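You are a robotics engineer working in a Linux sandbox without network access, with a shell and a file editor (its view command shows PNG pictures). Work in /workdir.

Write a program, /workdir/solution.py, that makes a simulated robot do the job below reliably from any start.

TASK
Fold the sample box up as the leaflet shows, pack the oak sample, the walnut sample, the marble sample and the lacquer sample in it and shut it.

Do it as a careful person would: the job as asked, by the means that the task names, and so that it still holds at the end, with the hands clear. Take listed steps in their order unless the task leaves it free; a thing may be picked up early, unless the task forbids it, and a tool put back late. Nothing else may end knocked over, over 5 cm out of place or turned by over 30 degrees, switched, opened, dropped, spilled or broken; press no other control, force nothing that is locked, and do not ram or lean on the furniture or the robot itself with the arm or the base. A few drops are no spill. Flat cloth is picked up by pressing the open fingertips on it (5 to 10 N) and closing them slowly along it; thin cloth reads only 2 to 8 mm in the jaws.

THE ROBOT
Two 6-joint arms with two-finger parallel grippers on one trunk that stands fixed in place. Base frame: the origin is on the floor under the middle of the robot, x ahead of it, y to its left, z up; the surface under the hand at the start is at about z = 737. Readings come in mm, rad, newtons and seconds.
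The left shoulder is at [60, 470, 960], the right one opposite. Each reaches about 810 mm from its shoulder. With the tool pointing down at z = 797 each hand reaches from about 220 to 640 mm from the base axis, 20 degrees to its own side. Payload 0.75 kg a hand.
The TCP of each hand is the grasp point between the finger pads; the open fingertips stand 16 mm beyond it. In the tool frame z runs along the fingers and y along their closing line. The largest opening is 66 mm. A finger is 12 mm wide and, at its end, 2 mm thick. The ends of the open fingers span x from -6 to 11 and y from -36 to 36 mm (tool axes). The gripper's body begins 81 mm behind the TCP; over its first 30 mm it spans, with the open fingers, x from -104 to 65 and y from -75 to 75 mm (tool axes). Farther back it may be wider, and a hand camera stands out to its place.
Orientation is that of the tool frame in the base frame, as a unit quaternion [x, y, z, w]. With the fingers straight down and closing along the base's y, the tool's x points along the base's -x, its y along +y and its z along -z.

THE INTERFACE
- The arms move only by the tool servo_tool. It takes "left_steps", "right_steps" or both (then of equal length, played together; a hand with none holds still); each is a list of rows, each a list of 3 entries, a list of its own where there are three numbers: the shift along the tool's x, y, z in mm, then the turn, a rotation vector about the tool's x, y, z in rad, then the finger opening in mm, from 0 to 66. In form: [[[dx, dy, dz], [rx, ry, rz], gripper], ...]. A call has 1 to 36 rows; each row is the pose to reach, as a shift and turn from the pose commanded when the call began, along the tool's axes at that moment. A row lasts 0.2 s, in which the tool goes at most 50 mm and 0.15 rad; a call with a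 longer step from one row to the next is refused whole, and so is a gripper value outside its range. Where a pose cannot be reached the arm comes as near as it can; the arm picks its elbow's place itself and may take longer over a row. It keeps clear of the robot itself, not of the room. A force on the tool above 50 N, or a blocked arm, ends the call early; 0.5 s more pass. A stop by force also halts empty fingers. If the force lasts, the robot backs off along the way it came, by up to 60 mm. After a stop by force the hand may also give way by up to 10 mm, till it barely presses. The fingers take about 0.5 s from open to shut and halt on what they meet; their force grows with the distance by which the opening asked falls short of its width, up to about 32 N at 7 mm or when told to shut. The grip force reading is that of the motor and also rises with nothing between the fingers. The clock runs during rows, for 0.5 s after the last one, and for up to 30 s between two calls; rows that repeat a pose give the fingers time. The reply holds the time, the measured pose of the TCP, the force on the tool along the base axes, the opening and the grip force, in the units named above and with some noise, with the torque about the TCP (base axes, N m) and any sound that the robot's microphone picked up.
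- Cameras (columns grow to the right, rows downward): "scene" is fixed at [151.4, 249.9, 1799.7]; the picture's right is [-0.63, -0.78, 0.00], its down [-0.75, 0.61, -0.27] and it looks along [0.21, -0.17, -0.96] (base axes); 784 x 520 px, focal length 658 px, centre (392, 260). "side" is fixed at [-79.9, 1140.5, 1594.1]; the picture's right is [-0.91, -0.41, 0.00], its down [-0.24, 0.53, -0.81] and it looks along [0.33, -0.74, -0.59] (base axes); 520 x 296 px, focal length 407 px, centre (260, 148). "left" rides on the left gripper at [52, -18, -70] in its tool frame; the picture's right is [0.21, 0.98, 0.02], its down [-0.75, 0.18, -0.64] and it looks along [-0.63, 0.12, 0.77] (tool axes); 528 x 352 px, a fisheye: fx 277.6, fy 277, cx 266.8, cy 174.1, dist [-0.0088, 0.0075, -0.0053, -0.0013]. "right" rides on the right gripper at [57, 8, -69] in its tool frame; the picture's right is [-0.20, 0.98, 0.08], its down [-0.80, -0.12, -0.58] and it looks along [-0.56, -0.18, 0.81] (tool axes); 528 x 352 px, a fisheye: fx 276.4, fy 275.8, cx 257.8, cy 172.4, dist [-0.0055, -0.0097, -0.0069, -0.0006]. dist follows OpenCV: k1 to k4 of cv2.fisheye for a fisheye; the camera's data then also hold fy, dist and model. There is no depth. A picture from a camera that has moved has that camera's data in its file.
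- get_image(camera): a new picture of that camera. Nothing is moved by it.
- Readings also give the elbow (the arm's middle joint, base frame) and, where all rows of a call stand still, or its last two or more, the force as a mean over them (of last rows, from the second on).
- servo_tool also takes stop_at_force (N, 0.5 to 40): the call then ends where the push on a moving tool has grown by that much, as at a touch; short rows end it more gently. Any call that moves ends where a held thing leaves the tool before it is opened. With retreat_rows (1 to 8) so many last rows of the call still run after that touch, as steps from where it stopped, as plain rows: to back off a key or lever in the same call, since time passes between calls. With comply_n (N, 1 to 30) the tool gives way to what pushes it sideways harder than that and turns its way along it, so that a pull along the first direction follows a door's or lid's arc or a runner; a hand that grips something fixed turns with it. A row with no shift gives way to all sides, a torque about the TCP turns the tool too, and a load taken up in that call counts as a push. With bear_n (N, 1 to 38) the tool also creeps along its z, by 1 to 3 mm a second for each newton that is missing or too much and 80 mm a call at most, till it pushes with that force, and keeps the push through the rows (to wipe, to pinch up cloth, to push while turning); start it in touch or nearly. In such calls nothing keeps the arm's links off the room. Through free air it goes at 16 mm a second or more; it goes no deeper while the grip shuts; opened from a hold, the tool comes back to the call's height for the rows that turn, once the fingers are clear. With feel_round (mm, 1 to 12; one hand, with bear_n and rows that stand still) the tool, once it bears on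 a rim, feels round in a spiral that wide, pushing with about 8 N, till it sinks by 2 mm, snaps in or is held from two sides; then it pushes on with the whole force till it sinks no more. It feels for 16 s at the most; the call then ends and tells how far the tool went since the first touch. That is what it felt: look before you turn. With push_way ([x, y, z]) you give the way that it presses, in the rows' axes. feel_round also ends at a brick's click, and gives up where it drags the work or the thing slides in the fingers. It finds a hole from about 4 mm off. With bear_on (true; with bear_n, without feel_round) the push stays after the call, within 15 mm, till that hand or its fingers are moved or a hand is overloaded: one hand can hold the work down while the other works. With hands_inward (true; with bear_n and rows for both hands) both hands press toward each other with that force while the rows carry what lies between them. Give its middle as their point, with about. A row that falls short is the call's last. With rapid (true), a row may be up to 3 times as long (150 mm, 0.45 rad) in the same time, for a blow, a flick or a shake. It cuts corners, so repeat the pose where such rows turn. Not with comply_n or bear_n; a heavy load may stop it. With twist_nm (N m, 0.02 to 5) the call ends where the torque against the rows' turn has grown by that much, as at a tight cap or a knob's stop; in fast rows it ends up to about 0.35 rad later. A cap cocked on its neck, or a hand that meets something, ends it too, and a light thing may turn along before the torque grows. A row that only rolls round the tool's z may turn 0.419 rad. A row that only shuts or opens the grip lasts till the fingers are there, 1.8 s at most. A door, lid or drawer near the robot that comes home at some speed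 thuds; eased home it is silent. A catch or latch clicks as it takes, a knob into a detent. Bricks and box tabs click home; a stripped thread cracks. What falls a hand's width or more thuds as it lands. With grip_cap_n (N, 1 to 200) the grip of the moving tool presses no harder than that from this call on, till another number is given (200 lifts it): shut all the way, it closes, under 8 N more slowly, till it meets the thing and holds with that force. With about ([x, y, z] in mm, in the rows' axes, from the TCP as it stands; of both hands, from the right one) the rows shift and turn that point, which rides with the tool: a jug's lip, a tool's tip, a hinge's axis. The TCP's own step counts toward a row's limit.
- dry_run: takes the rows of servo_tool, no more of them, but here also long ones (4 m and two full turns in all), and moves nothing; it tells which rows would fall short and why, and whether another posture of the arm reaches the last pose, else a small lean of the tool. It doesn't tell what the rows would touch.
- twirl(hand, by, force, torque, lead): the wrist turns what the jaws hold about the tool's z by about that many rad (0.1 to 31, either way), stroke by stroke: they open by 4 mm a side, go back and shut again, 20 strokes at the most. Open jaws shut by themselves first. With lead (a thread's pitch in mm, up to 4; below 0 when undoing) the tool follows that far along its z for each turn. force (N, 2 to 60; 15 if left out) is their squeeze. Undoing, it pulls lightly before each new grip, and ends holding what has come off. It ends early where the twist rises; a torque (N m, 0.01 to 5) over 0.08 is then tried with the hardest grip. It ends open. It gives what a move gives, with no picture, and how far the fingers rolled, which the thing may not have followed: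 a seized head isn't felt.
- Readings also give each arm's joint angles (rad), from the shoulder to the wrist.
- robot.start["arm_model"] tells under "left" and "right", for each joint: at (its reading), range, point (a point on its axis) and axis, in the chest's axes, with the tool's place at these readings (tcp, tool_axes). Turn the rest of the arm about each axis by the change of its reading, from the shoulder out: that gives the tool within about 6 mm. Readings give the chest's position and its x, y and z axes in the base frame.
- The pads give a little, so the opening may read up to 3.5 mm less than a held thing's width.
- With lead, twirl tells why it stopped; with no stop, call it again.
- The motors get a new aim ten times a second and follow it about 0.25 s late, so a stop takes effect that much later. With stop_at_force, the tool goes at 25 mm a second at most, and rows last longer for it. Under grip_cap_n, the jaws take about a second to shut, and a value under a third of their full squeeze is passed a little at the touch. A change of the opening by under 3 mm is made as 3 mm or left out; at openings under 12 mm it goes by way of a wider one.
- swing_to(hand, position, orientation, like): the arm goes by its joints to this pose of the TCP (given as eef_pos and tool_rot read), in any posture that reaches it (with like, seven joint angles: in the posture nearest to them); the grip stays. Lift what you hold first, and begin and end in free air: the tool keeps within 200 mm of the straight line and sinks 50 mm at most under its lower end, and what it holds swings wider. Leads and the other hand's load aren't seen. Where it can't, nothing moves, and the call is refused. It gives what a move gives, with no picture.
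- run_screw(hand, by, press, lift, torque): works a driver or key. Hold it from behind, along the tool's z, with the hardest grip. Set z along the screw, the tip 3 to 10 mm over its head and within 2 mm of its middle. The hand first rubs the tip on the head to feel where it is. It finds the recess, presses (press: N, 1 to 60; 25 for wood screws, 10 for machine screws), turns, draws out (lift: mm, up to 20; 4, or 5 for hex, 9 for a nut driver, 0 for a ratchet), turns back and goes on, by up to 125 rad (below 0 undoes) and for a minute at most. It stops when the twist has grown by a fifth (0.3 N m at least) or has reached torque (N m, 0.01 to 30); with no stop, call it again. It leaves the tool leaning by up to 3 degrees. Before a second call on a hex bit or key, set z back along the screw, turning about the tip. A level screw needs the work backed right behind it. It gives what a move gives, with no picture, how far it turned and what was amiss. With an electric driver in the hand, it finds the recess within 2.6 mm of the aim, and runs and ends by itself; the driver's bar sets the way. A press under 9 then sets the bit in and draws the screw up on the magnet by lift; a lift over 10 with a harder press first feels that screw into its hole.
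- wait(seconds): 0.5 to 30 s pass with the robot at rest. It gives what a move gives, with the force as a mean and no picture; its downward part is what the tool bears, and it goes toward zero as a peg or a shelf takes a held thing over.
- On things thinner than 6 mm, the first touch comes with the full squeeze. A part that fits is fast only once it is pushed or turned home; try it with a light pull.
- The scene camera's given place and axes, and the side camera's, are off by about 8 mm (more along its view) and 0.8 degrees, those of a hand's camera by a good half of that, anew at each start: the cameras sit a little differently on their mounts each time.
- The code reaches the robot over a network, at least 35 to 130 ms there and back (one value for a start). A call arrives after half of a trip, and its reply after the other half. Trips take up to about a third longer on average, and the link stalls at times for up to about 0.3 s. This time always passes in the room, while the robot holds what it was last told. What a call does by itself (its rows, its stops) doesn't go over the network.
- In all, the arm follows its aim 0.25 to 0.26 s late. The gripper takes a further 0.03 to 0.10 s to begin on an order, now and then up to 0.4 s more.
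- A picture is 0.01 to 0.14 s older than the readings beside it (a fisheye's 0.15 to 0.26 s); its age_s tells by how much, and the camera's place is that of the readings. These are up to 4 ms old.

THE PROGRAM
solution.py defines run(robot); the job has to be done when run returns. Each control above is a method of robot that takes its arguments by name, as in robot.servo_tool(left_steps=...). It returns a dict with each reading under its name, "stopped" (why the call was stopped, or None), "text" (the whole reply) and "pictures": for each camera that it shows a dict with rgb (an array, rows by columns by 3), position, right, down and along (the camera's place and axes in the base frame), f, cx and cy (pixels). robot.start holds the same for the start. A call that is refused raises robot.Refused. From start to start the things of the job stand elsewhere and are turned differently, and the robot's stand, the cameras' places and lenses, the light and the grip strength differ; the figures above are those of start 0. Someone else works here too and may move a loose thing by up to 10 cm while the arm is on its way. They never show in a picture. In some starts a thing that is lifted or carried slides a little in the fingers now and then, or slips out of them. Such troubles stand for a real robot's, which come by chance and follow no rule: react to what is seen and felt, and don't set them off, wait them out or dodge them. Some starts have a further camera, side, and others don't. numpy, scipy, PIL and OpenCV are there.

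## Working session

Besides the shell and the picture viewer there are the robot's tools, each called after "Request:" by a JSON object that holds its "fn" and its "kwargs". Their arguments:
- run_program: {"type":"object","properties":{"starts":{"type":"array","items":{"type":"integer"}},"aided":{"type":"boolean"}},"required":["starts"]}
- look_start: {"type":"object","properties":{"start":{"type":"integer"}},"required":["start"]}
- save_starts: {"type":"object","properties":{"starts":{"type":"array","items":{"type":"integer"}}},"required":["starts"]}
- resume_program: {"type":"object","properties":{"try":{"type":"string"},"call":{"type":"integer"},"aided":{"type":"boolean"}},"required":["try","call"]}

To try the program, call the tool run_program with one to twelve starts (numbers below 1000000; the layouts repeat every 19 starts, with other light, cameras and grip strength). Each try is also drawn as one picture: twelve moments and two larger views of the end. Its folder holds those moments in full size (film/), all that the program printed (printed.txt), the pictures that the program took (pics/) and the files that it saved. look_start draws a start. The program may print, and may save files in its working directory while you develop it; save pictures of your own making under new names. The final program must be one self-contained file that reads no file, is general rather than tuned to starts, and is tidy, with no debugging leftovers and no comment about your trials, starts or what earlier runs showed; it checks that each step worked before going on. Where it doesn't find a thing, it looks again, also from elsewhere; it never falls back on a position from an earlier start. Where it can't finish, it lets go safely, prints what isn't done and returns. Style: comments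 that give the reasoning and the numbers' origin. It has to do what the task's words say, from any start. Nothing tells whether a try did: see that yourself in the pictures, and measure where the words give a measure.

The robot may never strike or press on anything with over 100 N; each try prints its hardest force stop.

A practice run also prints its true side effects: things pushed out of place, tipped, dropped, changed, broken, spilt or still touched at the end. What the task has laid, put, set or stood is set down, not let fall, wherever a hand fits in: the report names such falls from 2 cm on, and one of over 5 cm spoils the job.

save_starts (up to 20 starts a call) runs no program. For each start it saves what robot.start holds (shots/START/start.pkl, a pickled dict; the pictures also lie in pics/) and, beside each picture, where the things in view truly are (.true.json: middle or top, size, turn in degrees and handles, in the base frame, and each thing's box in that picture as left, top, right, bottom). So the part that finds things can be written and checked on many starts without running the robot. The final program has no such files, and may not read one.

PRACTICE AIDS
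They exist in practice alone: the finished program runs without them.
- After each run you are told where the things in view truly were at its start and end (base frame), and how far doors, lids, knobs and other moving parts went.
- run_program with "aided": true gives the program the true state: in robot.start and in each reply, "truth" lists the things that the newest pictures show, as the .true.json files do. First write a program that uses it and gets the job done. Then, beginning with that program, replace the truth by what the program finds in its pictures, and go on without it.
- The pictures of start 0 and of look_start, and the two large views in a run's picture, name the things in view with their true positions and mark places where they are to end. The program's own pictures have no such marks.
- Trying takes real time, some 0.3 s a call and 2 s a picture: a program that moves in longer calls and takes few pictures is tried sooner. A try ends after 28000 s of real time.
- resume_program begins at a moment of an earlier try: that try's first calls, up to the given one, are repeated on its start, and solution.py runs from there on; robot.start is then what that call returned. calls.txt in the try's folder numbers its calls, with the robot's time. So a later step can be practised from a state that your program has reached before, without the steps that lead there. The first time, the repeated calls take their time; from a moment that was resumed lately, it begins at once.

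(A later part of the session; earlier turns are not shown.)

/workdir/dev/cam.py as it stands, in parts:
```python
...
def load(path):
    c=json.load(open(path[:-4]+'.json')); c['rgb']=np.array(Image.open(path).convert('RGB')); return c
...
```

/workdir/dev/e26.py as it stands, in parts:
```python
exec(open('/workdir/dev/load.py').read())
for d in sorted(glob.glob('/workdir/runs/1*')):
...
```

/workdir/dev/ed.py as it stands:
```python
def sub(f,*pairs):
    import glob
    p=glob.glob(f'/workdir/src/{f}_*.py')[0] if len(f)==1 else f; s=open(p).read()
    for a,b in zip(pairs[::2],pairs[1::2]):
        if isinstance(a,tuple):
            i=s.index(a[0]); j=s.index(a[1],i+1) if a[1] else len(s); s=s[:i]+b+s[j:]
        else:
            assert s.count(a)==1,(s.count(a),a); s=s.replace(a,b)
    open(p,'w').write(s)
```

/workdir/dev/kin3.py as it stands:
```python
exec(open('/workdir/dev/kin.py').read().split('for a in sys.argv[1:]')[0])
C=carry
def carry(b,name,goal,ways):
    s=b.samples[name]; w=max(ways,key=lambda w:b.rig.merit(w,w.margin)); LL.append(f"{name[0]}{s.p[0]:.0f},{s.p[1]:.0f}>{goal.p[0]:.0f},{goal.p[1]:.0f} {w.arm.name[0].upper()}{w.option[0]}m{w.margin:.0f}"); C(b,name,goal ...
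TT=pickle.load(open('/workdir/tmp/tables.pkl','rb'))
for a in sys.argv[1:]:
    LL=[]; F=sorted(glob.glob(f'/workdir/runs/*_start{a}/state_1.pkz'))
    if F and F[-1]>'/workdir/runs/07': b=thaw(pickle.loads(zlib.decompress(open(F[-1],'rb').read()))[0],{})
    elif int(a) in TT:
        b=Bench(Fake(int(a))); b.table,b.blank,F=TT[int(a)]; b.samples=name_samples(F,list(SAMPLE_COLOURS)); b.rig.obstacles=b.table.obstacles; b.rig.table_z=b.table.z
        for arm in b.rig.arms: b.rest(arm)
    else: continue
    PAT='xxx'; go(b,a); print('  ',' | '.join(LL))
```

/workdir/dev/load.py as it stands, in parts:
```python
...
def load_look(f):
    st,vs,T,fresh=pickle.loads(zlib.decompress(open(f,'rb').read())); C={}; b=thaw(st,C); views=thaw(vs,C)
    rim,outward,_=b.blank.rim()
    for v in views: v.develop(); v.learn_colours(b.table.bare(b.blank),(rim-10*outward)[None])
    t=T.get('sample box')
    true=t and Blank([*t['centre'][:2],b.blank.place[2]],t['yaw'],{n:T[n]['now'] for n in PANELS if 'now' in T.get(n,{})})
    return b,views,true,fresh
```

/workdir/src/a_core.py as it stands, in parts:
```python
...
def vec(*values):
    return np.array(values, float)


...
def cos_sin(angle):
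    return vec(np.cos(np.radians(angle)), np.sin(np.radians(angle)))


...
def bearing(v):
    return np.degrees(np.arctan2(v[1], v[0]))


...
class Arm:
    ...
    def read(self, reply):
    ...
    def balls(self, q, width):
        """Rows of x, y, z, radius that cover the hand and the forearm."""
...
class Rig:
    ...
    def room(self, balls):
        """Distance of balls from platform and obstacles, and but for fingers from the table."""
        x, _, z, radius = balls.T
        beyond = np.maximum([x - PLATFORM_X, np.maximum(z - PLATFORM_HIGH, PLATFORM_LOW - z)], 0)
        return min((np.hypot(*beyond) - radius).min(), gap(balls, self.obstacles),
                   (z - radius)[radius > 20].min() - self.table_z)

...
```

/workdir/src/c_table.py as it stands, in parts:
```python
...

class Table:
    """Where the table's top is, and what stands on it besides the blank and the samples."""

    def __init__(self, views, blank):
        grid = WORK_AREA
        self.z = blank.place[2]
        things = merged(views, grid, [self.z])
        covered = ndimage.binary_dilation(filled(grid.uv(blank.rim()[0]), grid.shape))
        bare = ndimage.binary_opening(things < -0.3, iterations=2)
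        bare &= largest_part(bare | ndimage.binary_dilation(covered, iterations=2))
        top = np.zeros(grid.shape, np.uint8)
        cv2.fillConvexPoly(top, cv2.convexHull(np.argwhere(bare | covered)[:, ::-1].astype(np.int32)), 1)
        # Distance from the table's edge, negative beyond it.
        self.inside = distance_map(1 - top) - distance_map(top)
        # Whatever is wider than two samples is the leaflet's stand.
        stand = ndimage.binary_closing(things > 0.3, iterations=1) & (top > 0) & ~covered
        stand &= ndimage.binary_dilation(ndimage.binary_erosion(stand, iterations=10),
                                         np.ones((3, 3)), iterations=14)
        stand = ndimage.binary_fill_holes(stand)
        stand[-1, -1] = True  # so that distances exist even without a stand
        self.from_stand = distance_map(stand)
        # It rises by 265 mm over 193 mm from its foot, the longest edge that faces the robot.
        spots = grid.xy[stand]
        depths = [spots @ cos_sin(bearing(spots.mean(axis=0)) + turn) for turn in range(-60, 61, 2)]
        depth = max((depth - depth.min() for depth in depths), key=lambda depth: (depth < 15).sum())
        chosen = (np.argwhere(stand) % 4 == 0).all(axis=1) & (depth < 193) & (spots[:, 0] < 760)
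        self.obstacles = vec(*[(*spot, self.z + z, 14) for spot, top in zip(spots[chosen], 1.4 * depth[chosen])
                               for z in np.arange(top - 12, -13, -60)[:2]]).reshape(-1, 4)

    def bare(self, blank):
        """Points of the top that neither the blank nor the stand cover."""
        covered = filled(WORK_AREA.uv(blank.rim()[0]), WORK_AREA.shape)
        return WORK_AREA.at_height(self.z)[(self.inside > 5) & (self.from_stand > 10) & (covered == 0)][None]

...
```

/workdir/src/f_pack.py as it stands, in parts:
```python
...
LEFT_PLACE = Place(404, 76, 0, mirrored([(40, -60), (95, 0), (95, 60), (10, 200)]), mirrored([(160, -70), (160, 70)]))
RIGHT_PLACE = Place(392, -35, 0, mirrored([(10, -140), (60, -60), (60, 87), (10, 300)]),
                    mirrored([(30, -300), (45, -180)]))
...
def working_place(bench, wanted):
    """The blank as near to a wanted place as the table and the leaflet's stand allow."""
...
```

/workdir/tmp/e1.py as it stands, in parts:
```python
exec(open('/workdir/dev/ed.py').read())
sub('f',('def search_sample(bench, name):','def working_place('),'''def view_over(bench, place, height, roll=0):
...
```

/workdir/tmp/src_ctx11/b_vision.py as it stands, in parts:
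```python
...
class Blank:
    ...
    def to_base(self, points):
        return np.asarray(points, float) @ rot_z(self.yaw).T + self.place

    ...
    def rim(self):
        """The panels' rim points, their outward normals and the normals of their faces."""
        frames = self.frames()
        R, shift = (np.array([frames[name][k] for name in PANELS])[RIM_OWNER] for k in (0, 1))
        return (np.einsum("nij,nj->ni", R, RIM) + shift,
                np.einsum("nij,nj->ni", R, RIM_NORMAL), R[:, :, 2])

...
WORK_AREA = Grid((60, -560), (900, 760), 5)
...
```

View /workdir/tmp/s.png

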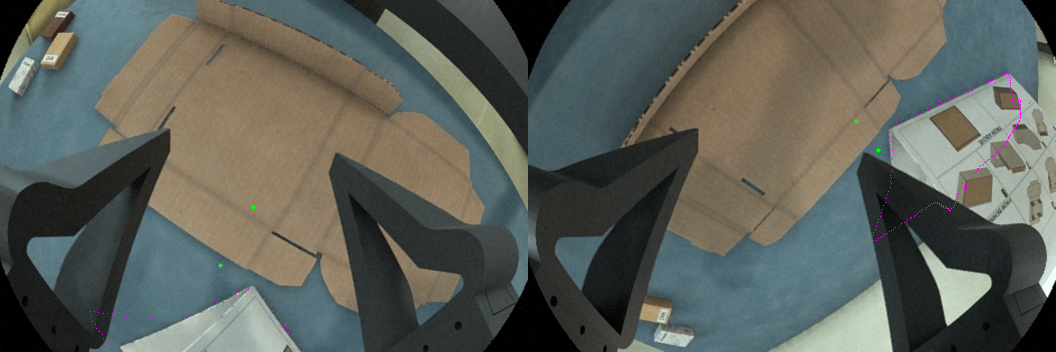

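```bash
cd /workdir && python3 - <<'E'
exec(open('/workdir/dev/ed.py').read())
sub('c',
('''        # It rises by 265 mm''','''    def bare('''),
'''        self.obstacles = stand_balls(stand, self.z)

''','''class Table:''','''def stand_balls(stand, table_z):
    """Balls over the stand's footprint and along its rim.

    It rises by 265 mm over 193 mm from its foot, the longest edge that faces the robot.
    """
    spots, cells = WORK_AREA.xy[stand], np.argwhere(stand)
    depths = [spots @ cos_sin(bearing(spots.mean(axis=0)) + turn) for turn in range(-60, 61, 2)]
    depth = max((depth - depth.min() for depth in depths), key=lambda depth: (depth < 15).sum())
    on_rim = ~ndimage.binary_erosion(stand)[stand] & (cells % 3 == 0).any(axis=1)
    chosen = ((cells % 4 == 0).all(axis=1) | on_rim) & (depth < 193) & (spots[:, 0] < 760)
    return vec(*[(*spot, table_z + z, 14) for spot, top in zip(spots[chosen], 1.4 * depth[chosen])
                 for z in np.arange(top - 6, -7, -60)[:2]]).reshape(-1, 4)


class Table:''')
sub('a','''                   (z - radius)[radius > 20].min() - self.table_z)''','''                   (z - radius - 14 * (radius > 30))[radius > 20].min() - self.table_z)''',
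'''"""Distance of balls from platform and obstacles, and but for fingers from the table."""''','''"""Distance of balls from the platform, the obstacles and, fingers excepted, the table.

        The large balls keep farther from the table: the gripper's motor has corners.
        """''')
exec(open('/workdir/dev/load.py').read())
b,views,true,_=load_look('/workdir/runs/108_start8/look_0244.pkz')
J=np.loadtxt('/workdir/runs/108_start8/joints.txt'); r=J[J[:,0]==236][0]; a=b.rig.left
B=a.balls(r[10:16],66); O=stand_balls(b.table.from_stand<=0,b.table.z); D=cdist(B[:,:3],O[:,:3])-B[:,3:]-O[:,3]
print(len(b.rig.obstacles),len(O),D.min(1).round())
TT=pickle.load(open('/workdir/tmp/tables.pkl','rb'))
for k,(t,_,_) in TT.items(): t.obstacles=stand_balls(t.from_stand<=0,t.z)
pickle.dump(TT,open('/workdir/tmp/tables.pkl','wb'))
for k in sorted(TT):
    b.table=TT[k][0]; print(k,*[(*working_place(b,P).place[:2].astype(int).tolist(),int(working_place(b,P).yaw)) for P in (LEFT_PLACE,RIGHT_PLACE)],round(float(b.table.read(b.table.from_stand,working_place(b,LEFT_PLACE).to_base((147,60,0))))),end=' | ')
E
cat dev/kin2.sh; sed -i 's/^    else: continue$/    else: continue\n    b.rig.obstacles=b.table.obstacles=stand_balls(b.table.from_stand<=0,b.table.z)/' dev/kin3.py
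```

```text
259 342 [ 20.  72.  12.  73.   2.  78.   3.  82. 101.  71.  33.   2.  53.  70.  82.  58.  70.  82. 116. 161. 206. 252. 298. 344.]
0 (404, 76, 0) (392, -35, 0) 154 | 1 (404, 76, 0) (392, -35, 0) 85 | 2 (404, 76, 0) (392, -35, 0) 162 | 3 (404, 76, 0) (392, -35, 0) 60 | 4 (404, 76, 0) (392, -35, 0) 131 | 5 (404, 68, 4) (400, -11, 8) 200 | 6 (404, 76, 0) (392, -35, 0) 75 | 7 (404, 76, 0) (392, -35, 0) 155 | 8 (404, 68, 8) (392, -35, 0) 40 | 9 (404, 76, 0) (392, -35, 0) 145 | 10 (404, 60, 12) (392, -35, 0) 106 | 11 (404, 76, 0) (392, -35, 0) 115 | 12 (404, 76, 0) (424, 21, 16) 227 | 13 (404, 76, 0) (392, -35, 0) 113 | 14 (404, 76, 0) (392, -35, 0) 88 | 16 (404, 76, 0) (392, -35, 0) 121 | 18 (404, 76, 0) (392, -35, 0) 67 | #!/bin/bash
# kin2.sh pattern items... (two processes)
p=$1; shift; a=("$@"); h=$(( (${#a[@]}+1)/2 ))
python3 /workdir/dev/kin.py "-g$p" "${a[@]:0:$h}" > /workdir/tmp/k1.txt 2>&1 &
python3 /workdir/dev/kin.py "-g$p" "${a[@]:$h}" > /workdir/tmp/k2.txt 2>&1; wait
cat /workdir/tmp/k1.txt /workdir/tmp/k2.txt | sed -E 's/([0-9]+)\.[0-9]*/\1/g; s/ +/ /g; s/ 7[0-9][0-9] ?\]/]/g; s/ 1 ?\] to/]>/g; s/^ #[0-9]+ //; s/pushed //' | cut -c1-150 | awk '/^##/{print ""; printf "%s\n", $0; next} {printf "%s | ", $0}'; echo
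```

```bash
cd /workdir && wc -l src/*.py && cat src/e_fold.py
```

```text
   535 src/a_core.py
   491 src/b_vision.py
   157 src/c_table.py
   291 src/d_bench.py
   561 src/e_fold.py
   400 src/f_pack.py
    64 src/g_run.py
    95 src/z_dev.py
  2594 total


# ---------------------------------------------------------------- folding

# A crease bends elastically by 14 degrees and yields beyond. Held for some seconds,
# it comes to rest at 0.6 of the farthest angle that it was bent to.
KEPT, SET_TIME = 0.6, 14
LEANS = (0, 10, -10, 20, -20, 30, -30)


def check(bench, panel, low, high):
    if not low <= bench.blank.angle[panel] <= high:
        bench.unsure[panel] = high + 25
        raise Setback(f"the {panel} stands at {bench.blank.angle[panel]:.0f} degrees")


def overbend(bench, panel, rest):
    """How far to bend a crease for it to rest at an angle; farther if it fell short before."""
    short = rest - bench.blank.angle[panel]
    return (rest + (min(short, 8) if short < 25 else 0)) / KEPT


def pry(bench, arm, panel, length, places, height):
    """Raise a flat panel's edge, `length` beyond its crease, so that a finger gets under it.

    One fingertip presses on the card short of the crease and the other draws the edge
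    toward it; then the hand tips over with the edge. A light grip does best, as a hard
    one makes the inner tip slide. But smooth card needs a firm one, so the tries alternate.
    """
    blank, rig = bench.blank, bench.rig
    _, outward, crease, _ = PANELS[panel]
    if blank.height(panel) > height:
        return

    def at(z, tilt, width, along, lean, flip):
        point = level(outward) * (crease + length + spare - OPEN) + level(outward + 90) * along
        return blank.touch(point + UP * z, outward, lean, tilt, flip, width, -1)

    def make(*option):
        return [at(*pose, *option) for pose in ((18, -7, OPEN), *[(2, tilt, 54) for tilt in (2, 15, 28, 42)])]

    def tip(finger):
        return arm.pose.p + finger * way.option[2] * arm.pose.R[:, 1] * arm.width / 2

    def feel(z, tilt, finger):
        rig.move(arm, [at(z, tilt, OPEN, *way.option)], turn=0.05, dwell=1)
        return tip(finger)[2]

    spare = 6  # between the edge and the outer fingertip
    way = bench.alone(f"lift the {panel}", rig.ways(
        arm, make, product(places, range(-30, 31, 5), FLIPS),
        lambda along, lean, flip: 0.05 * abs(along) + 0.6 * abs(lean),
        sample_balls(bench.samples.values()) + [0, 0, 0, 5]))
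    bench.reach(way, UP * 60)
    bench.expect({panel: 25})
    for _ in range(3):  # feel for the table with the outer tip and for the card with the inner
        arm.push = -21 * UP
        drop = -feel(8, -7, 1) + feel(CARD, 1, -1)
        DEV.state(bench, f"drop {drop:.1f}", arm)  # DEV
        if drop > 0.9:
            break
        bench.leave(arm, UP * 10)  # both stood on the card
        spare += 3
        rig.move(arm, [at(18, -7, OPEN, *way.option)])

    def squeeze(tilt, turn=0.03, dwell=0, width=41, grip=9):
        # The hand follows the inner tip where that has slid, or it would drag the blank.
        pose = at(CARD, tilt, min(arm.width, 59) - max(tilt, 0) / 14, *way.option)
        rig.move(arm, [opened(shifted(pose, (tip(-1) - inner) * [1, 1, 0]), width)],
                 turn=turn, dwell=dwell, grip_cap_n=grip)
        DEV.state(bench, f"tipped {tilt:.1f} G{arm.grip:.0f}", arm)  # DEV

    # The jaws shut with the outer tip just off the table, which may end short of it.
    # Then that tip goes right down, to have all of the edge's height to hold on to.
    tilt = -np.degrees(((drop if drop < 4.5 else CARD) - 1) / OPEN)
    rig.move(arm, [at(CARD, tilt, OPEN, *way.option)], turn=0.03)
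    inner, outer, away = tip(-1), tip(1), level(outward + blank.yaw)
    squeeze(tilt, dwell=5)
    if (outer - tip(1)) @ away < 2:  # it still sticks to the table
        squeeze(tilt + 0.9, dwell=3)
    loose = arm.width - 1
    squeeze(tilt - 2, dwell=1, width=loose)
    # An arm that draws in as it tips loses 6 N of its push to the friction in its joints.
    arm.push = -(21 + 6 * ((inner - arm.shoulder) @ away > 0)) * UP - 4 * away
    squeeze(tilt - 1, dwell=1, width=loose)
    squeeze(tilt - 0.8, dwell=4)
    if bench.setbacks % 2:
        squeeze(2)
        arm.push = arm.push - 4 * away
        rig.bear_down(arm)
        squeeze(18, turn=0.015, grip=16)
        squeeze(38, grip=12)
    else:
        squeeze(18, turn=0.05)
        squeeze(38, turn=0.07)
    rig.wait(5)
    # The jaws open about the inner tip, which presses less, lest they drive it into the table.
    arm.push, held = -10 * UP, arm.pose
    rig.move(arm, [opened(shifted(held, UP + way.option[2] * held.R[:, 1] * more / 2), held.width + more)
                   for more in (0, 0, 4, 8, 12)], dwell=1, grip_cap_n=200)
    bench.leave(arm, UP * 55 + away * 8)
    bench.look(arm, level(outward)[1] * crease)
    if blank.height(panel) <= height:
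        raise Setback(f"the {panel} did not come up")


def fold_side(bench, side):
    """Leaflet, step 2: a finger pushes a side wall up and over."""
    blank, rig, arm = bench.blank, bench.rig, bench.rig.left
    _, outward, crease, _ = PANELS[side]
    pry(bench, arm, side, 48, (0, 30, -30, 60, -60), 16)
    start = np.clip(blank.angle[side] - 20, 7, 60)
    over = np.linspace(92, 138, 5)  # from about 130 on, its ears wedge on the flat walls

    def make(y, lean, first_tilt, flip):
        def at(angle, r, tilt, less=(0, 0)):
            out, z = r * cos_sin(angle) + CARD / 2 * cos_sin(angle - 90) + (crease, CARD / 2) - less
            return blank.touch(level(outward) * out + (0, y, z), outward, lean, tilt, flip, 60, 1)

        # Up to upright the edge rides on the pad, 11 mm above its tip; then the tip pushes.
        return [at(start, 53, first_tilt),
                *[at(max(angle, start + 10), 48, first_tilt, (4, 11)) for angle in (19, 35, 50, 65, 80)],
                *[at(angle, 37, 0) for angle in over]]

    if not 71 < blank.angle[side] < 100:
        ways = rig.ways(arm, make, product((25, 45, 65), LEANS, (-8, 0), FLIPS),
                        lambda y, lean, tilt, flip: 0.1 * y + 0.15 * abs(lean) + tilt, sample_balls(bench.samples.values()))
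        # The wall comes far over the floor, so the holding fingers stand off the middle.
        ways = [way._replace(balls=np.vstack([way.balls, blank.folded({side: 125}).balls()])) for way in ways]
        way = bench.held(f"fold the {side}", ways, on_card(-40, -60, -105, x=-14 * level(outward)[0]), [0])
        bench.reach(way, UP * 60)
        bench.expect({side: 79})
        inward = -level(outward + blank.yaw)
        arm.push = 2 * inward
        rig.move(arm, way.poses[1:7], step=5)
        arm.push = 3 * inward - 4 * UP
        rig.move(arm, way.poses[7:], step=5)
        rig.insist(arm, tipped(outward + blank.yaw, -over[-1])[:, 2])
        DEV.state(bench, "over", arm)  # DEV
        rig.wait(SET_TIME)
        arm.push = np.zeros(3)
        # On the way back the inner finger frees the wall, should its ears have wedged.
        astride = shifted(way.poses[7], -21 * inward - 9 * UP)
        rig.move(arm, way.poses[-2:6:-1] + [astride, opened(shifted(astride, -17 * inward), 36)],
                 step=8, dwell=1, touching=True)
        bench.leave(arm, UP * 45)
        bench.look(arm, 0)
    check(bench, side, 71, 100)


def fold_ear(bench, ear):
    """Leaflet, step 3: jaws that do not quite grip turn an ear in about its crease."""
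    blank, rig = bench.blank, bench.rig
    side = PANELS[ear].parent
    back = PANELS[ear].outward > 0
    # A back ear that is short of square jams the back wall; the front wall pushes its own in.
    arm, rest, least = (rig.left, 93, 87) if back else (rig.right, 86, 76)
    edge = (level(PANELS[side].outward) * 137.5 + level(PANELS[ear].outward) * 118)[:2]
    over = overbend(bench, ear, rest)

    def make(lean, flip):
        def at(angle, lead, width, side_at=blank.angle[side]):
            def pinch(angles):
                return blank.folded(angles).pinch(ear, edge, PANELS[side].outward, 0, flip, width)

            top = pinch({ear: angle, side: side_at}).p
            R = tipped(bearing(arm.shoulder - top), lean) @ pinch({ear: angle + lead, side: 90}).R
            return Pose(top + 13 * R[:, 2], R, width)

        # The side is first pulled out a little, or the ear would catch on the flat wall's edge.
        # Last it is drawn upright, as friction then keeps it 5 degrees steeper.
        start = blank.angle[ear]
        first = [at(angle, lead, 9, 73) for angle, lead in ((-3, 0), (0, 18), (25, 18)) if start < 20]
        return [at(start, 0, 36), at(start, 0, 9), *first,
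                *[at(angle, 18, 9) for angle in np.linspace(max(start, 40), over, 7)],
                at(135, 18, 9, 90), at(115, 12, 9, 90), at(108, 5, 16, 88), at(100, 0, 28, 85)]

    if blank.angle[ear] < least:
        ways = rig.ways(arm, make, product((0, 8, 15, 22, 30), FLIPS), lambda lean, flip: 0.7 * lean)
        spots = on_card(-40, -60, -105) if back else on_card(40, 65, 110, 150)
        way = bench.held(f"fold the {ear}", ways, spots, [edge[1]])
        bench.reach(way, UP * 40)
        bench.expect({ear: rest})
        rig.move(arm, way.poses[1:2], dwell=3, grip_cap_n=200)
        rig.move(arm, way.poses[2:-4], step=6, touching=True)
        rig.insist(arm)
        DEV.state(bench, "over", arm)  # DEV
        rig.wait(SET_TIME)
        rig.move(arm, way.poses[-4:], step=8, dwell=2, touching=True)
        bench.leave(arm, UP * 40)
        bench.look(arm, edge[1] * 0.7)
    check(bench, ear, least, 110)


def front_strip(wall, curl, along, off):
    """Point in the box frame, `along` the inner wall and `off` its outer face.

    `wall` is the front wall's angle and `curl` the sum of the two creases at its top,
    of which the outer one takes about a third.
    """
    top = curl / 3
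    out, z = (48.1 * cos_sin(wall) + 6.9 * cos_sin(wall + top) + along * cos_sin(wall + curl)
              + off * cos_sin(wall + curl - 90))
    return vec(0, -86.5 - out, CARD / 2 + z)


def straddle(blank, rear, front, lean, flip):
    """The pose with one fingertip on each of two points in the box's middle plane."""
    tilt = bearing((front - rear)[1:] * [-1, 1])
    return blank.touch(rear, -90, lean, tilt, flip, norm(front - rear), -1)


def fold_front(bench):
    """Leaflet, steps 4 and 5: raise the front wall, roll it over the ears and lock it.

    The back of one finger pushes the strip up and over. Then the other finger backs
    the wall, and the jaws close the inner wall on it.
    """
    blank, rig, arm = bench.blank, bench.rig, bench.rig.right
    creases = ("front wall", "wall top", "inner wall")
    if blank.angle["wall top"] > 70:  # it has clicked home already
        return
    pry(bench, arm, "inner wall", 46.5, (0,), 12)

    def make(x, lean, flip):
        # The strip may start half folded. The fingertip leads it once it slopes by less than
        # 36 degrees, and keeps the wall short of upright, or that would wedge between the sides.
        wall_now, curl_now = blank.angle["front wall"], max(sum(map(blank.angle.get, creases[1:])), 25)
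        path = [(0, curl_now - 18, 54, -40, 0), (0, curl_now - 10, 37, -40, 0)] + [
            (wall, max(curl, curl_now), along, tilt, width) for wall, curl, along, tilt, width in (
                (10, 32, 33, -40, 20), (25, 38, 32, -38, 50), (40, 44, 32, -36, 62), (57, 48, 32, -36, 62),
                (72, 52, 33, -36, 62), (84, 55, 35, -36, 62), (86, 72, 37, -36, 62), (84, 95, 37, -36, 62))]
        rising = [blank.touch(front_strip(max(wall, wall_now), curl, along, 3), -90, lean, tilt, flip, width, -1)
                  for wall, curl, along, tilt, width in path]
        if curl_now > 95:  # a push on the inner wall would only curl it more: push the wall itself
            rising = [blank.touch(front_strip(wall, 0, -27, 1.5), -90, lean, -40, flip, OPEN, 1)
                      for wall in np.linspace(wall_now - 10, 80, len(path))]
        closing = [straddle(blank, front_strip(89 - short, max(curl, curl_now), 37, 1.5) + (0, -1, 3),
                            vec(0, -88 - short, 19.5), lean, flip)
                   for curl, short in ((105, 7), (120, 7), (135, 7), (150, 6), (165, 4), (180, 2))]
        # It works off the middle, to leave room for the other hand on the wall.
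        return [shifted(pose, level(blank.yaw) * x) for pose in (*rising, *closing, rocked(blank, closing[-1], 18))]

    def press(lean, tilt, flip):
        R = rot_z(blank.yaw) @ hand_axes(0, lean, tilt, flip)
        return [Pose(blank.to_base((-60, -82.5, z)) - back * R[:, 2], R, 0)  # the soft arm is commanded to the last
                for z, back in ((62, 25), (62, 0), (53, 0), (25, 0))]

    bench.rest(arm)
    presses = rig.ways(rig.left, press, product((12, 20, 28), (20, 26, 34, 42), FLIPS),
                       lambda lean, tilt, flip: 0.5 * abs(lean - 18) + 0.5 * abs(tilt - 26))
    ways, thumbs = [], {}
    for way in rig.ways(arm, make, product((35, 48, 60), LEANS, FLIPS), lambda x, lean, flip: 0.4 * x + 0.6 * abs(lean),
                        sample_balls(bench.samples.values())):
        # The other hand holds the floor down for the first 13 poses, comes to the wall
        # at the last but one and presses on it at the last.
        balls = np.split(way.balls, len(way.poses))
        beside = [thumb for thumb in presses if rig.apart(arm, balls[-2], thumb.balls) > 0
                  and rig.apart(arm, balls[-1], np.split(thumb.balls, 2)[1]) > -4]
        if beside:
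            thumbs[way.option] = rig.best(beside, "press on the front wall")
            ways.append(way._replace(balls=np.vstack(balls[:13]), cost=way.cost + thumbs[way.option].cost))
    way = bench.held("fold the front wall", ways, on_card(40, 65, 110), [-110])
    DEV.mark(bench, 9, "front")  # DEV
    bench.reach(way, -55 * way.poses[0].R[:, 2])
    bench.expect(dict(zip(creases, (65, 25, 80))))
    rig.clicks = 0
    rig.move(arm, way.poses[1:8], step=6, touching=True, grip_cap_n=200)
    DEV.state(bench, "up", arm)  # DEV
    # The ears are in the way till they have been pressed down. The jaws must wait for that,
    # or the fingertip would slide up to the crease, where it has no leverage.
    arm.push = -6 * UP
    for pose in way.poses[8:-1]:
        if pose is way.poses[-5]:
            bench.rest(bench.holder)
        for part in between(arm.goal, [pose], 6, 0.1):
            rig.move(arm, [part])
            arm.push = -UP * np.interp(arm.pose.p[2] - part.p[2], [0, 6, 14], [3, 7, 22])
        DEV.state(bench, "curl", arm)  # DEV
    rig.move(arm, [opened(arm.goal, 0)], dwell=3)
    DEV.state(bench, "pinch", arm)  # DEV
    if 5 < arm.width < 21:
        lock_front(bench, thumbs[way.option])
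    if not rig.clicks:
        arm.push = np.zeros(3)
        rig.move(arm, way.poses[-4:8:-1], step=6, touching=True)
    bench.leave(arm, UP * 65)
    bench.look(arm, -60)
    if not rig.clicks:
        raise Setback("the front wall's tabs did not click home")
    check(bench, "front wall", 80, 100)


def rocked(blank, pose, angle):
    """Shut jaws on the front wall, tipped inward about its top."""
    return swung(opened(pose, 0), blank.to_base((0, -88, 49)), tipped(blank.yaw + 90, angle))


def lock_front(bench, thumb):
    """Get the pinched inner wall's tabs down into their slots, which takes some 30 N.

    The left fingertips press on the wall's top, and rocking the right jaws drags it down.
    """
    blank, rig, arm = bench.blank, bench.rig, bench.rig.right
    pinched = arm.pose
    blank.place = blank.to_base((0, blank.to_box(pinched.p)[1] + 83.5, 0))  # the box has followed the jaws
    blank.angle.update({"front wall": 90, "wall top": 57, "inner wall": 123})
    thumb = thumb._replace(poses=thumb.make(*thumb.option)[1:])
    bench.reach(thumb, -25 * thumb.poses[0].R[:, 2])
    rig.move(thumb.arm, thumb.poses[1:2], step=3, touching=True)
    DEV.state(bench, f"thumb {thumb.option}", thumb.arm)  # DEV
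    rig.bear_down(thumb.arm)
    DEV.state(bench, "thumb", thumb.arm)  # DEV
    arm.push = -10 * UP
    # Rocking back, the jaws slip and get a tighter hold.
    for back, forth in ((0, 14), (-4, 18), (-4, 18), (-4, 22), (-4, 18)):
        locked = rig.clicks > 1
        rig.move(arm, [rocked(blank, pinched, back), rocked(blank, pinched, forth)], turn=0.05, dwell=3)
        DEV.state(bench, f"rock {forth} L{thumb.arm.force:.0f}", arm)  # DEV
        rig.wait(SET_TIME)
        DEV.state(bench, "thumb", thumb.arm)  # DEV
        if rig.clicks:
            blank.angle.update({panel: 89.5 for panel in PANELS if re.search("side|front|top|inner", panel)})
            bench.unsure = {}
        if locked:  # the stroke after the click takes the tabs fully home
            break
    # The rocked hand's forearm hangs over the other hand, so it goes upright first.
    arm.push = np.zeros(3)
    rig.move(arm, [opened(arm.goal, 30), opened(pinched, 30)], dwell=2, touching=True)
    bench.leave(thumb.arm, 9 * UP - 25 * thumb.arm.goal.R[:, 2])
    bench.rest(thumb.arm)


def lid_slope(blank):
    """The lid's angle with the table: 0 when flat, 180 when shut."""
    return blank.angle["back wall"] + blank.angle["lid"]


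def lid_point(blank, along, panel="lid"):
    """The point of the box frame on the outside of lid or flap, `along` from its crease."""
    R, shift = blank.frames()[panel]
    return blank.to_box(R @ vec(0, PANELS[panel].crease + along, 0) + shift)


def look_at_lid(blank):
    return lid_point(blank, 110)[1:]


BOX_HOLDS = [*on_card(0, -25), WALL_TOP]


def raise_back_wall(bench):
    """Leaflet, step 6: lift the lid by its flap; the back wall's crease, being farthest, yields.

    The right hand holds the front wall. It first tips the box by that, which lifts the
    flap far enough off the table for the left jaws to get round it.
    """
    blank, rig, arm, holder = bench.blank, bench.rig, bench.rig.left, bench.rig.right

    def hold(lean, flip):
        pose = blank.touch(vec(0, -83.3, 20), -90, lean, 0, flip, 30)
        return [pose, swung(opened(pose, 6.5), blank.to_base((0, -88, 0)), tipped(blank.yaw - 90, 6))]

    def make(lean, flip):
        def at(wall, lid, slope, width=7):
            angles = {"back wall": wall, "lid": lid, "flap": slope - wall - lid}
            return blank.folded(angles).pinch("flap", (0, 316), 90, lean, flip, width)

        # The hand clears the table at 45 degrees and stays within reach up to 75.
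        start = max(blank.angle["back wall"], 0) + 5
        first = at(start, 0, 45, OPEN)
        return [shifted(first, level(blank.yaw + 90) * 55), first,
                *[at(start + (90 - start) * part, 6 * part, 45 + 30 * part) for part in np.linspace(0, 1, 10)],
                at(72, 3, 66), at(56, 2, 56), at(42, 2, 48), at(42, 2, 48, 50)]

    if blank.angle["back wall"] < 28:
        options = list(product((0, 15, -15, 30, -30), FLIPS))
        grip = bench.alone("hold the front wall", rig.ways(holder, hold, options, lambda lean, flip: abs(lean)))
        bench.reach(grip, UP * 50)
        way = rig.best(rig.ways(arm, make, options, lambda lean, flip: 0.3 * abs(lean)), "raise the back wall")
        bench.reach(way, UP * 40)
        bench.expect({"back wall": 38, "lid": 3, "flap": 3})
        rig.move(holder, [opened(holder.goal, 6.5)], dwell=3, touching=True, grip_cap_n=200)
        rig.move(holder, grip.poses[1:], turn=0.03, dwell=2)
        DEV.state(bench, f"tipped {DEV.truth.get('flap', {}).get('centre')}", holder)  # DEV
        rig.move(arm, way.poses[1:2], step=8, dwell=1)
        DEV.state(bench, "round", arm)  # DEV
        rig.move(arm, way.poses[2:3], step=2, dwell=3, touching=True, grip_cap_n=200)
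        DEV.state(bench, "grip", arm)  # DEV
        holder.push = -8 * UP
        rig.move(holder, [opened(grip.poses[0], 6.5)], turn=0.03)
        rig.move(arm, way.poses[3:-4], step=12, touching=True)
        DEV.state(bench, "over", arm)  # DEV
        rig.wait(SET_TIME)
        rig.move(arm, way.poses[-4:], step=12, dwell=3, touching=True)
        bench.leave(arm, -45 * arm.goal.R[:, 2])
        holder.push = np.zeros(3)
        rig.move(holder, grip.poses[:1], dwell=2, touching=True)
        bench.leave(holder, UP * 50)
        bench.look(arm, *look_at_lid(blank))
    check(bench, "back wall", 28, 100)


def fold_in_jaws(bench, panel, point, rest, least, lid_to=None):
    """Leaflet, step 7: grip a wing or the flap of the raised lid and turn it with the hand.

    The lid would dodge a push, but not a twist. It may be led to the slope `lid_to`
    meanwhile, to keep the hand within reach.
    """
    blank, rig, arm = bench.blank, bench.rig, bench.rig.left
    over = overbend(bench, panel, rest)

    def make(first_lean, last_lean, flip):
        start, wall = blank.angle[panel], blank.angle["back wall"]
        low = wall if lid_to is None else min(wall, lid_to - blank.angle["lid"])

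        def at(angle, wall, width=0):
            lean = np.interp(angle, [80, 160], [first_lean, last_lean])
            return blank.folded({panel: angle, "back wall": wall}).pinch(panel, point, 90, lean, flip, width)

        end = min(wall, low + 12)
        return [at(start, wall, 50),
                *[at(start + (over - start) * part, wall + (low - wall) * part) for part in np.linspace(0, 1, 9)],
                at((over + rest) / 2, low), at(rest, end), at(rest, end, 30)]

    if blank.angle[panel] < least:
        # A hand that leans away from a wing's crease has more room between wing and lid.
        ways = rig.ways(arm, make, product(range(-18, 19, 9), range(-45, 46, 9), FLIPS),
                        lambda first, last, flip: 0.2 * abs(first) + 1.2 * abs(last + 36 * np.sign(point[0])))
        way = bench.held(f"fold the {panel}", ways, BOX_HOLDS, look_at_lid(blank))
        bench.reach(way, -(360 - point[1]) * way.poses[0].R[:, 2])
        bench.expect({**{name: blank.angle[name] for name in ("back wall", "lid", "flap")}, panel: rest})
        rig.move(arm, way.poses[1:2], dwell=4, touching=True, grip_cap_n=200)
        DEV.state(bench, "grip", arm)  # DEV
        rig.move(arm, way.poses[2:-3], step=8, touching=True)
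        DEV.state(bench, "over", arm)  # DEV
        rig.wait(SET_TIME)
        rig.move(arm, way.poses[-3:], step=8, dwell=3, touching=True)
        bench.leave(arm, -(360 - point[1]) * arm.goal.R[:, 2])
        bench.look(arm, *look_at_lid(blank))
    check(bench, panel, least, 110)


def lid_at(blank, slope, flap=None):
    """The box with its lid at a slope; the back wall gives way first, up to upright."""
    wall = min(slope - max(blank.angle["lid"], 6), 90)
    return blank.folded({"back wall": wall, "lid": slope - wall, "flap": flap or blank.angle["flap"]})


AJAR = 150  # the lid's slope at which the wings are in and the flap is well above the wall


def shut_lid(bench):
    """Leaflet, step 8: bring the lid over, tuck the flap in and press the lid flush."""
    blank, rig = bench.blank, bench.rig
    if lid_slope(blank) < 168:
        swing_lid_over(bench)
        DEV.mark(bench, len(STEPS) - 1, "swung")  # DEV
        tuck_flap(bench)
    else:
        press_lid(bench)
    bench.look(rig.right, -40, 50, spread=125, height=160)  # from low down, a raised lid sticks out
    if not 176 < lid_slope(blank) < 186:
        raise Setback("the lid is not flush")


def swing_lid_over(bench):
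    """Two left fingertips push the lid over from behind, and keep it ajar."""
    blank, rig, arm = bench.blank, bench.rig, bench.rig.left

    def make(last_lean, flip):
        return [blank.touch(lid_point(lid_at(blank, slope), 95), 0, np.interp(slope, [40, AJAR], [62, last_lean]), 0, flip)
                for slope in np.linspace(min(lid_slope(blank), AJAR) - 10, AJAR, 12)]

    swept = np.vstack([lid_at(blank, slope).balls() for slope in (120, 135, AJAR)])
    swept = swept[swept[:, 2] > blank.place[2] + 80]
    ways = [way._replace(balls=np.vstack([way.balls, swept]))
            for way in rig.ways(arm, make, product((48, 58), FLIPS))]
    way = bench.held("swing the lid over", ways, [WALL_TOP], look_at_lid(blank))
    bench.reach(way, -70 * way.poses[0].R[:, 2])
    bench.expect({"back wall": 88, "lid": AJAR - 90})
    rig.move(arm, way.poses[1:], step=10, touching=True)
    DEV.state(bench, "over", arm)  # DEV
    bench.leave(bench.holder, -50 * bench.holder.goal.R[:, 2])
    bench.release()
    bench.look(rig.right, -70, 70)
    if lid_slope(blank) < AJAR - 9:
        raise Setback("a wing has caught on a side wall")


def tuck_flap(bench):
    """One right fingertip takes the lid over, the other bends the flap in behind the front wall.

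    The flap has to be past 96 degrees to get in. It then springs back against the wall,
    which holds the lid shut.
    """
    blank, rig, arm, stop = bench.blank, bench.rig, bench.rig.right, bench.rig.left

    def make(lean, flip):
        def on_lid(slope):
            return blank.touch(lid_point(lid_at(blank, slope), 140), -90, lean, -18, flip, OPEN, -1)

        def on_both(slope, flap):
            box = lid_at(blank, slope, flap)
            return straddle(blank, lid_point(box, 140), lid_point(box, 23, "flap"), lean, flip)

        return [on_lid(AJAR - 7), on_lid(158),
                on_both(158, 70), on_both(158, 95), on_both(158, 118), on_both(165, 118), on_both(171, 112),
                *pressing(blank, lean, flip)]

    def behind(lean, flip):
        return [blank.touch(vec(0, y, z), 0, lean, 0, flip) for y, z in ((112, 6), (97, 3), (97, 0))]

    way = rig.best(rig.ways(arm, make, product(LEANS, FLIPS), lambda lean, flip: 0.4 * abs(lean)), "tuck the flap in")
    backing = rig.best(rig.ways(stop, behind, product((45, 55), FLIPS), lambda lean, flip: 0.1 * lean), "back the box")
    bench.reach(way, -30 * way.poses[0].R[:, 2])
    bench.expect({"back wall": 90, "lid": 68})
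    rig.move(arm, way.poses[1:2], step=6, touching=True, grip_cap_n=200)
    DEV.state(bench, "low", arm)  # DEV
    # The tuck pushes the box backward, so the left fingertips go and stand behind it.
    bench.leave(stop, -70 * stop.goal.R[:, 2])
    bench.reach(backing, -70 * backing.poses[0].R[:, 2])
    rig.move(stop, backing.poses[1:2], step=5, touching=True)
    stop.push = -12 * UP
    rig.move(stop, backing.poses[2:])
    DEV.state(bench, "stop", stop)  # DEV
    arm.push = 5 * level(blank.yaw + 90) - 2 * UP
    rig.move(arm, way.poses[2:5], step=4, dwell=2)
    rig.insist(arm)
    DEV.state(bench, "bent", arm)  # DEV
    rig.move(arm, way.poses[5:7], step=4)
    DEV.state(bench, "in", arm)  # DEV
    press_flush(bench, way)
    bench.leave(stop, -70 * stop.goal.R[:, 2])
    bench.rest(stop)


def pressing(blank, lean, flip):
    """One fingertip on the lid and one on the front wall, since the lid has no stop of its own."""
    return [straddle(blank, vec(0, -53, lid), vec(0, -83, wall), lean, flip) for lid, wall in ((64, 56), (51, 51))]


def press_lid(bench):
    """Press down a lid that has crept up with its flap still in."""
    way = bench.alone("press the lid", bench.rig.ways(
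        bench.rig.right, lambda lean, flip: pressing(bench.blank, lean, flip), product(LEANS, FLIPS),
        lambda lean, flip: 0.4 * abs(lean)))
    bench.rig.travel(way.arm, shifted(way.poses[0], UP * 45), way.q, bench.things())
    press_flush(bench, way)


def press_flush(bench, way):
    rig, arm = bench.rig, way.arm
    arm.push = -6 * UP
    rig.move(arm, way.poses[-2:], step=4)
    rig.insist(arm, UP)
    DEV.state(bench, "flush", arm)  # DEV
    rig.wait(SET_TIME)
    bench.blank.angle["flap"] = 90
    bench.expect({"back wall": 90, "lid": 90})
    bench.leave(arm, UP * 50)
```

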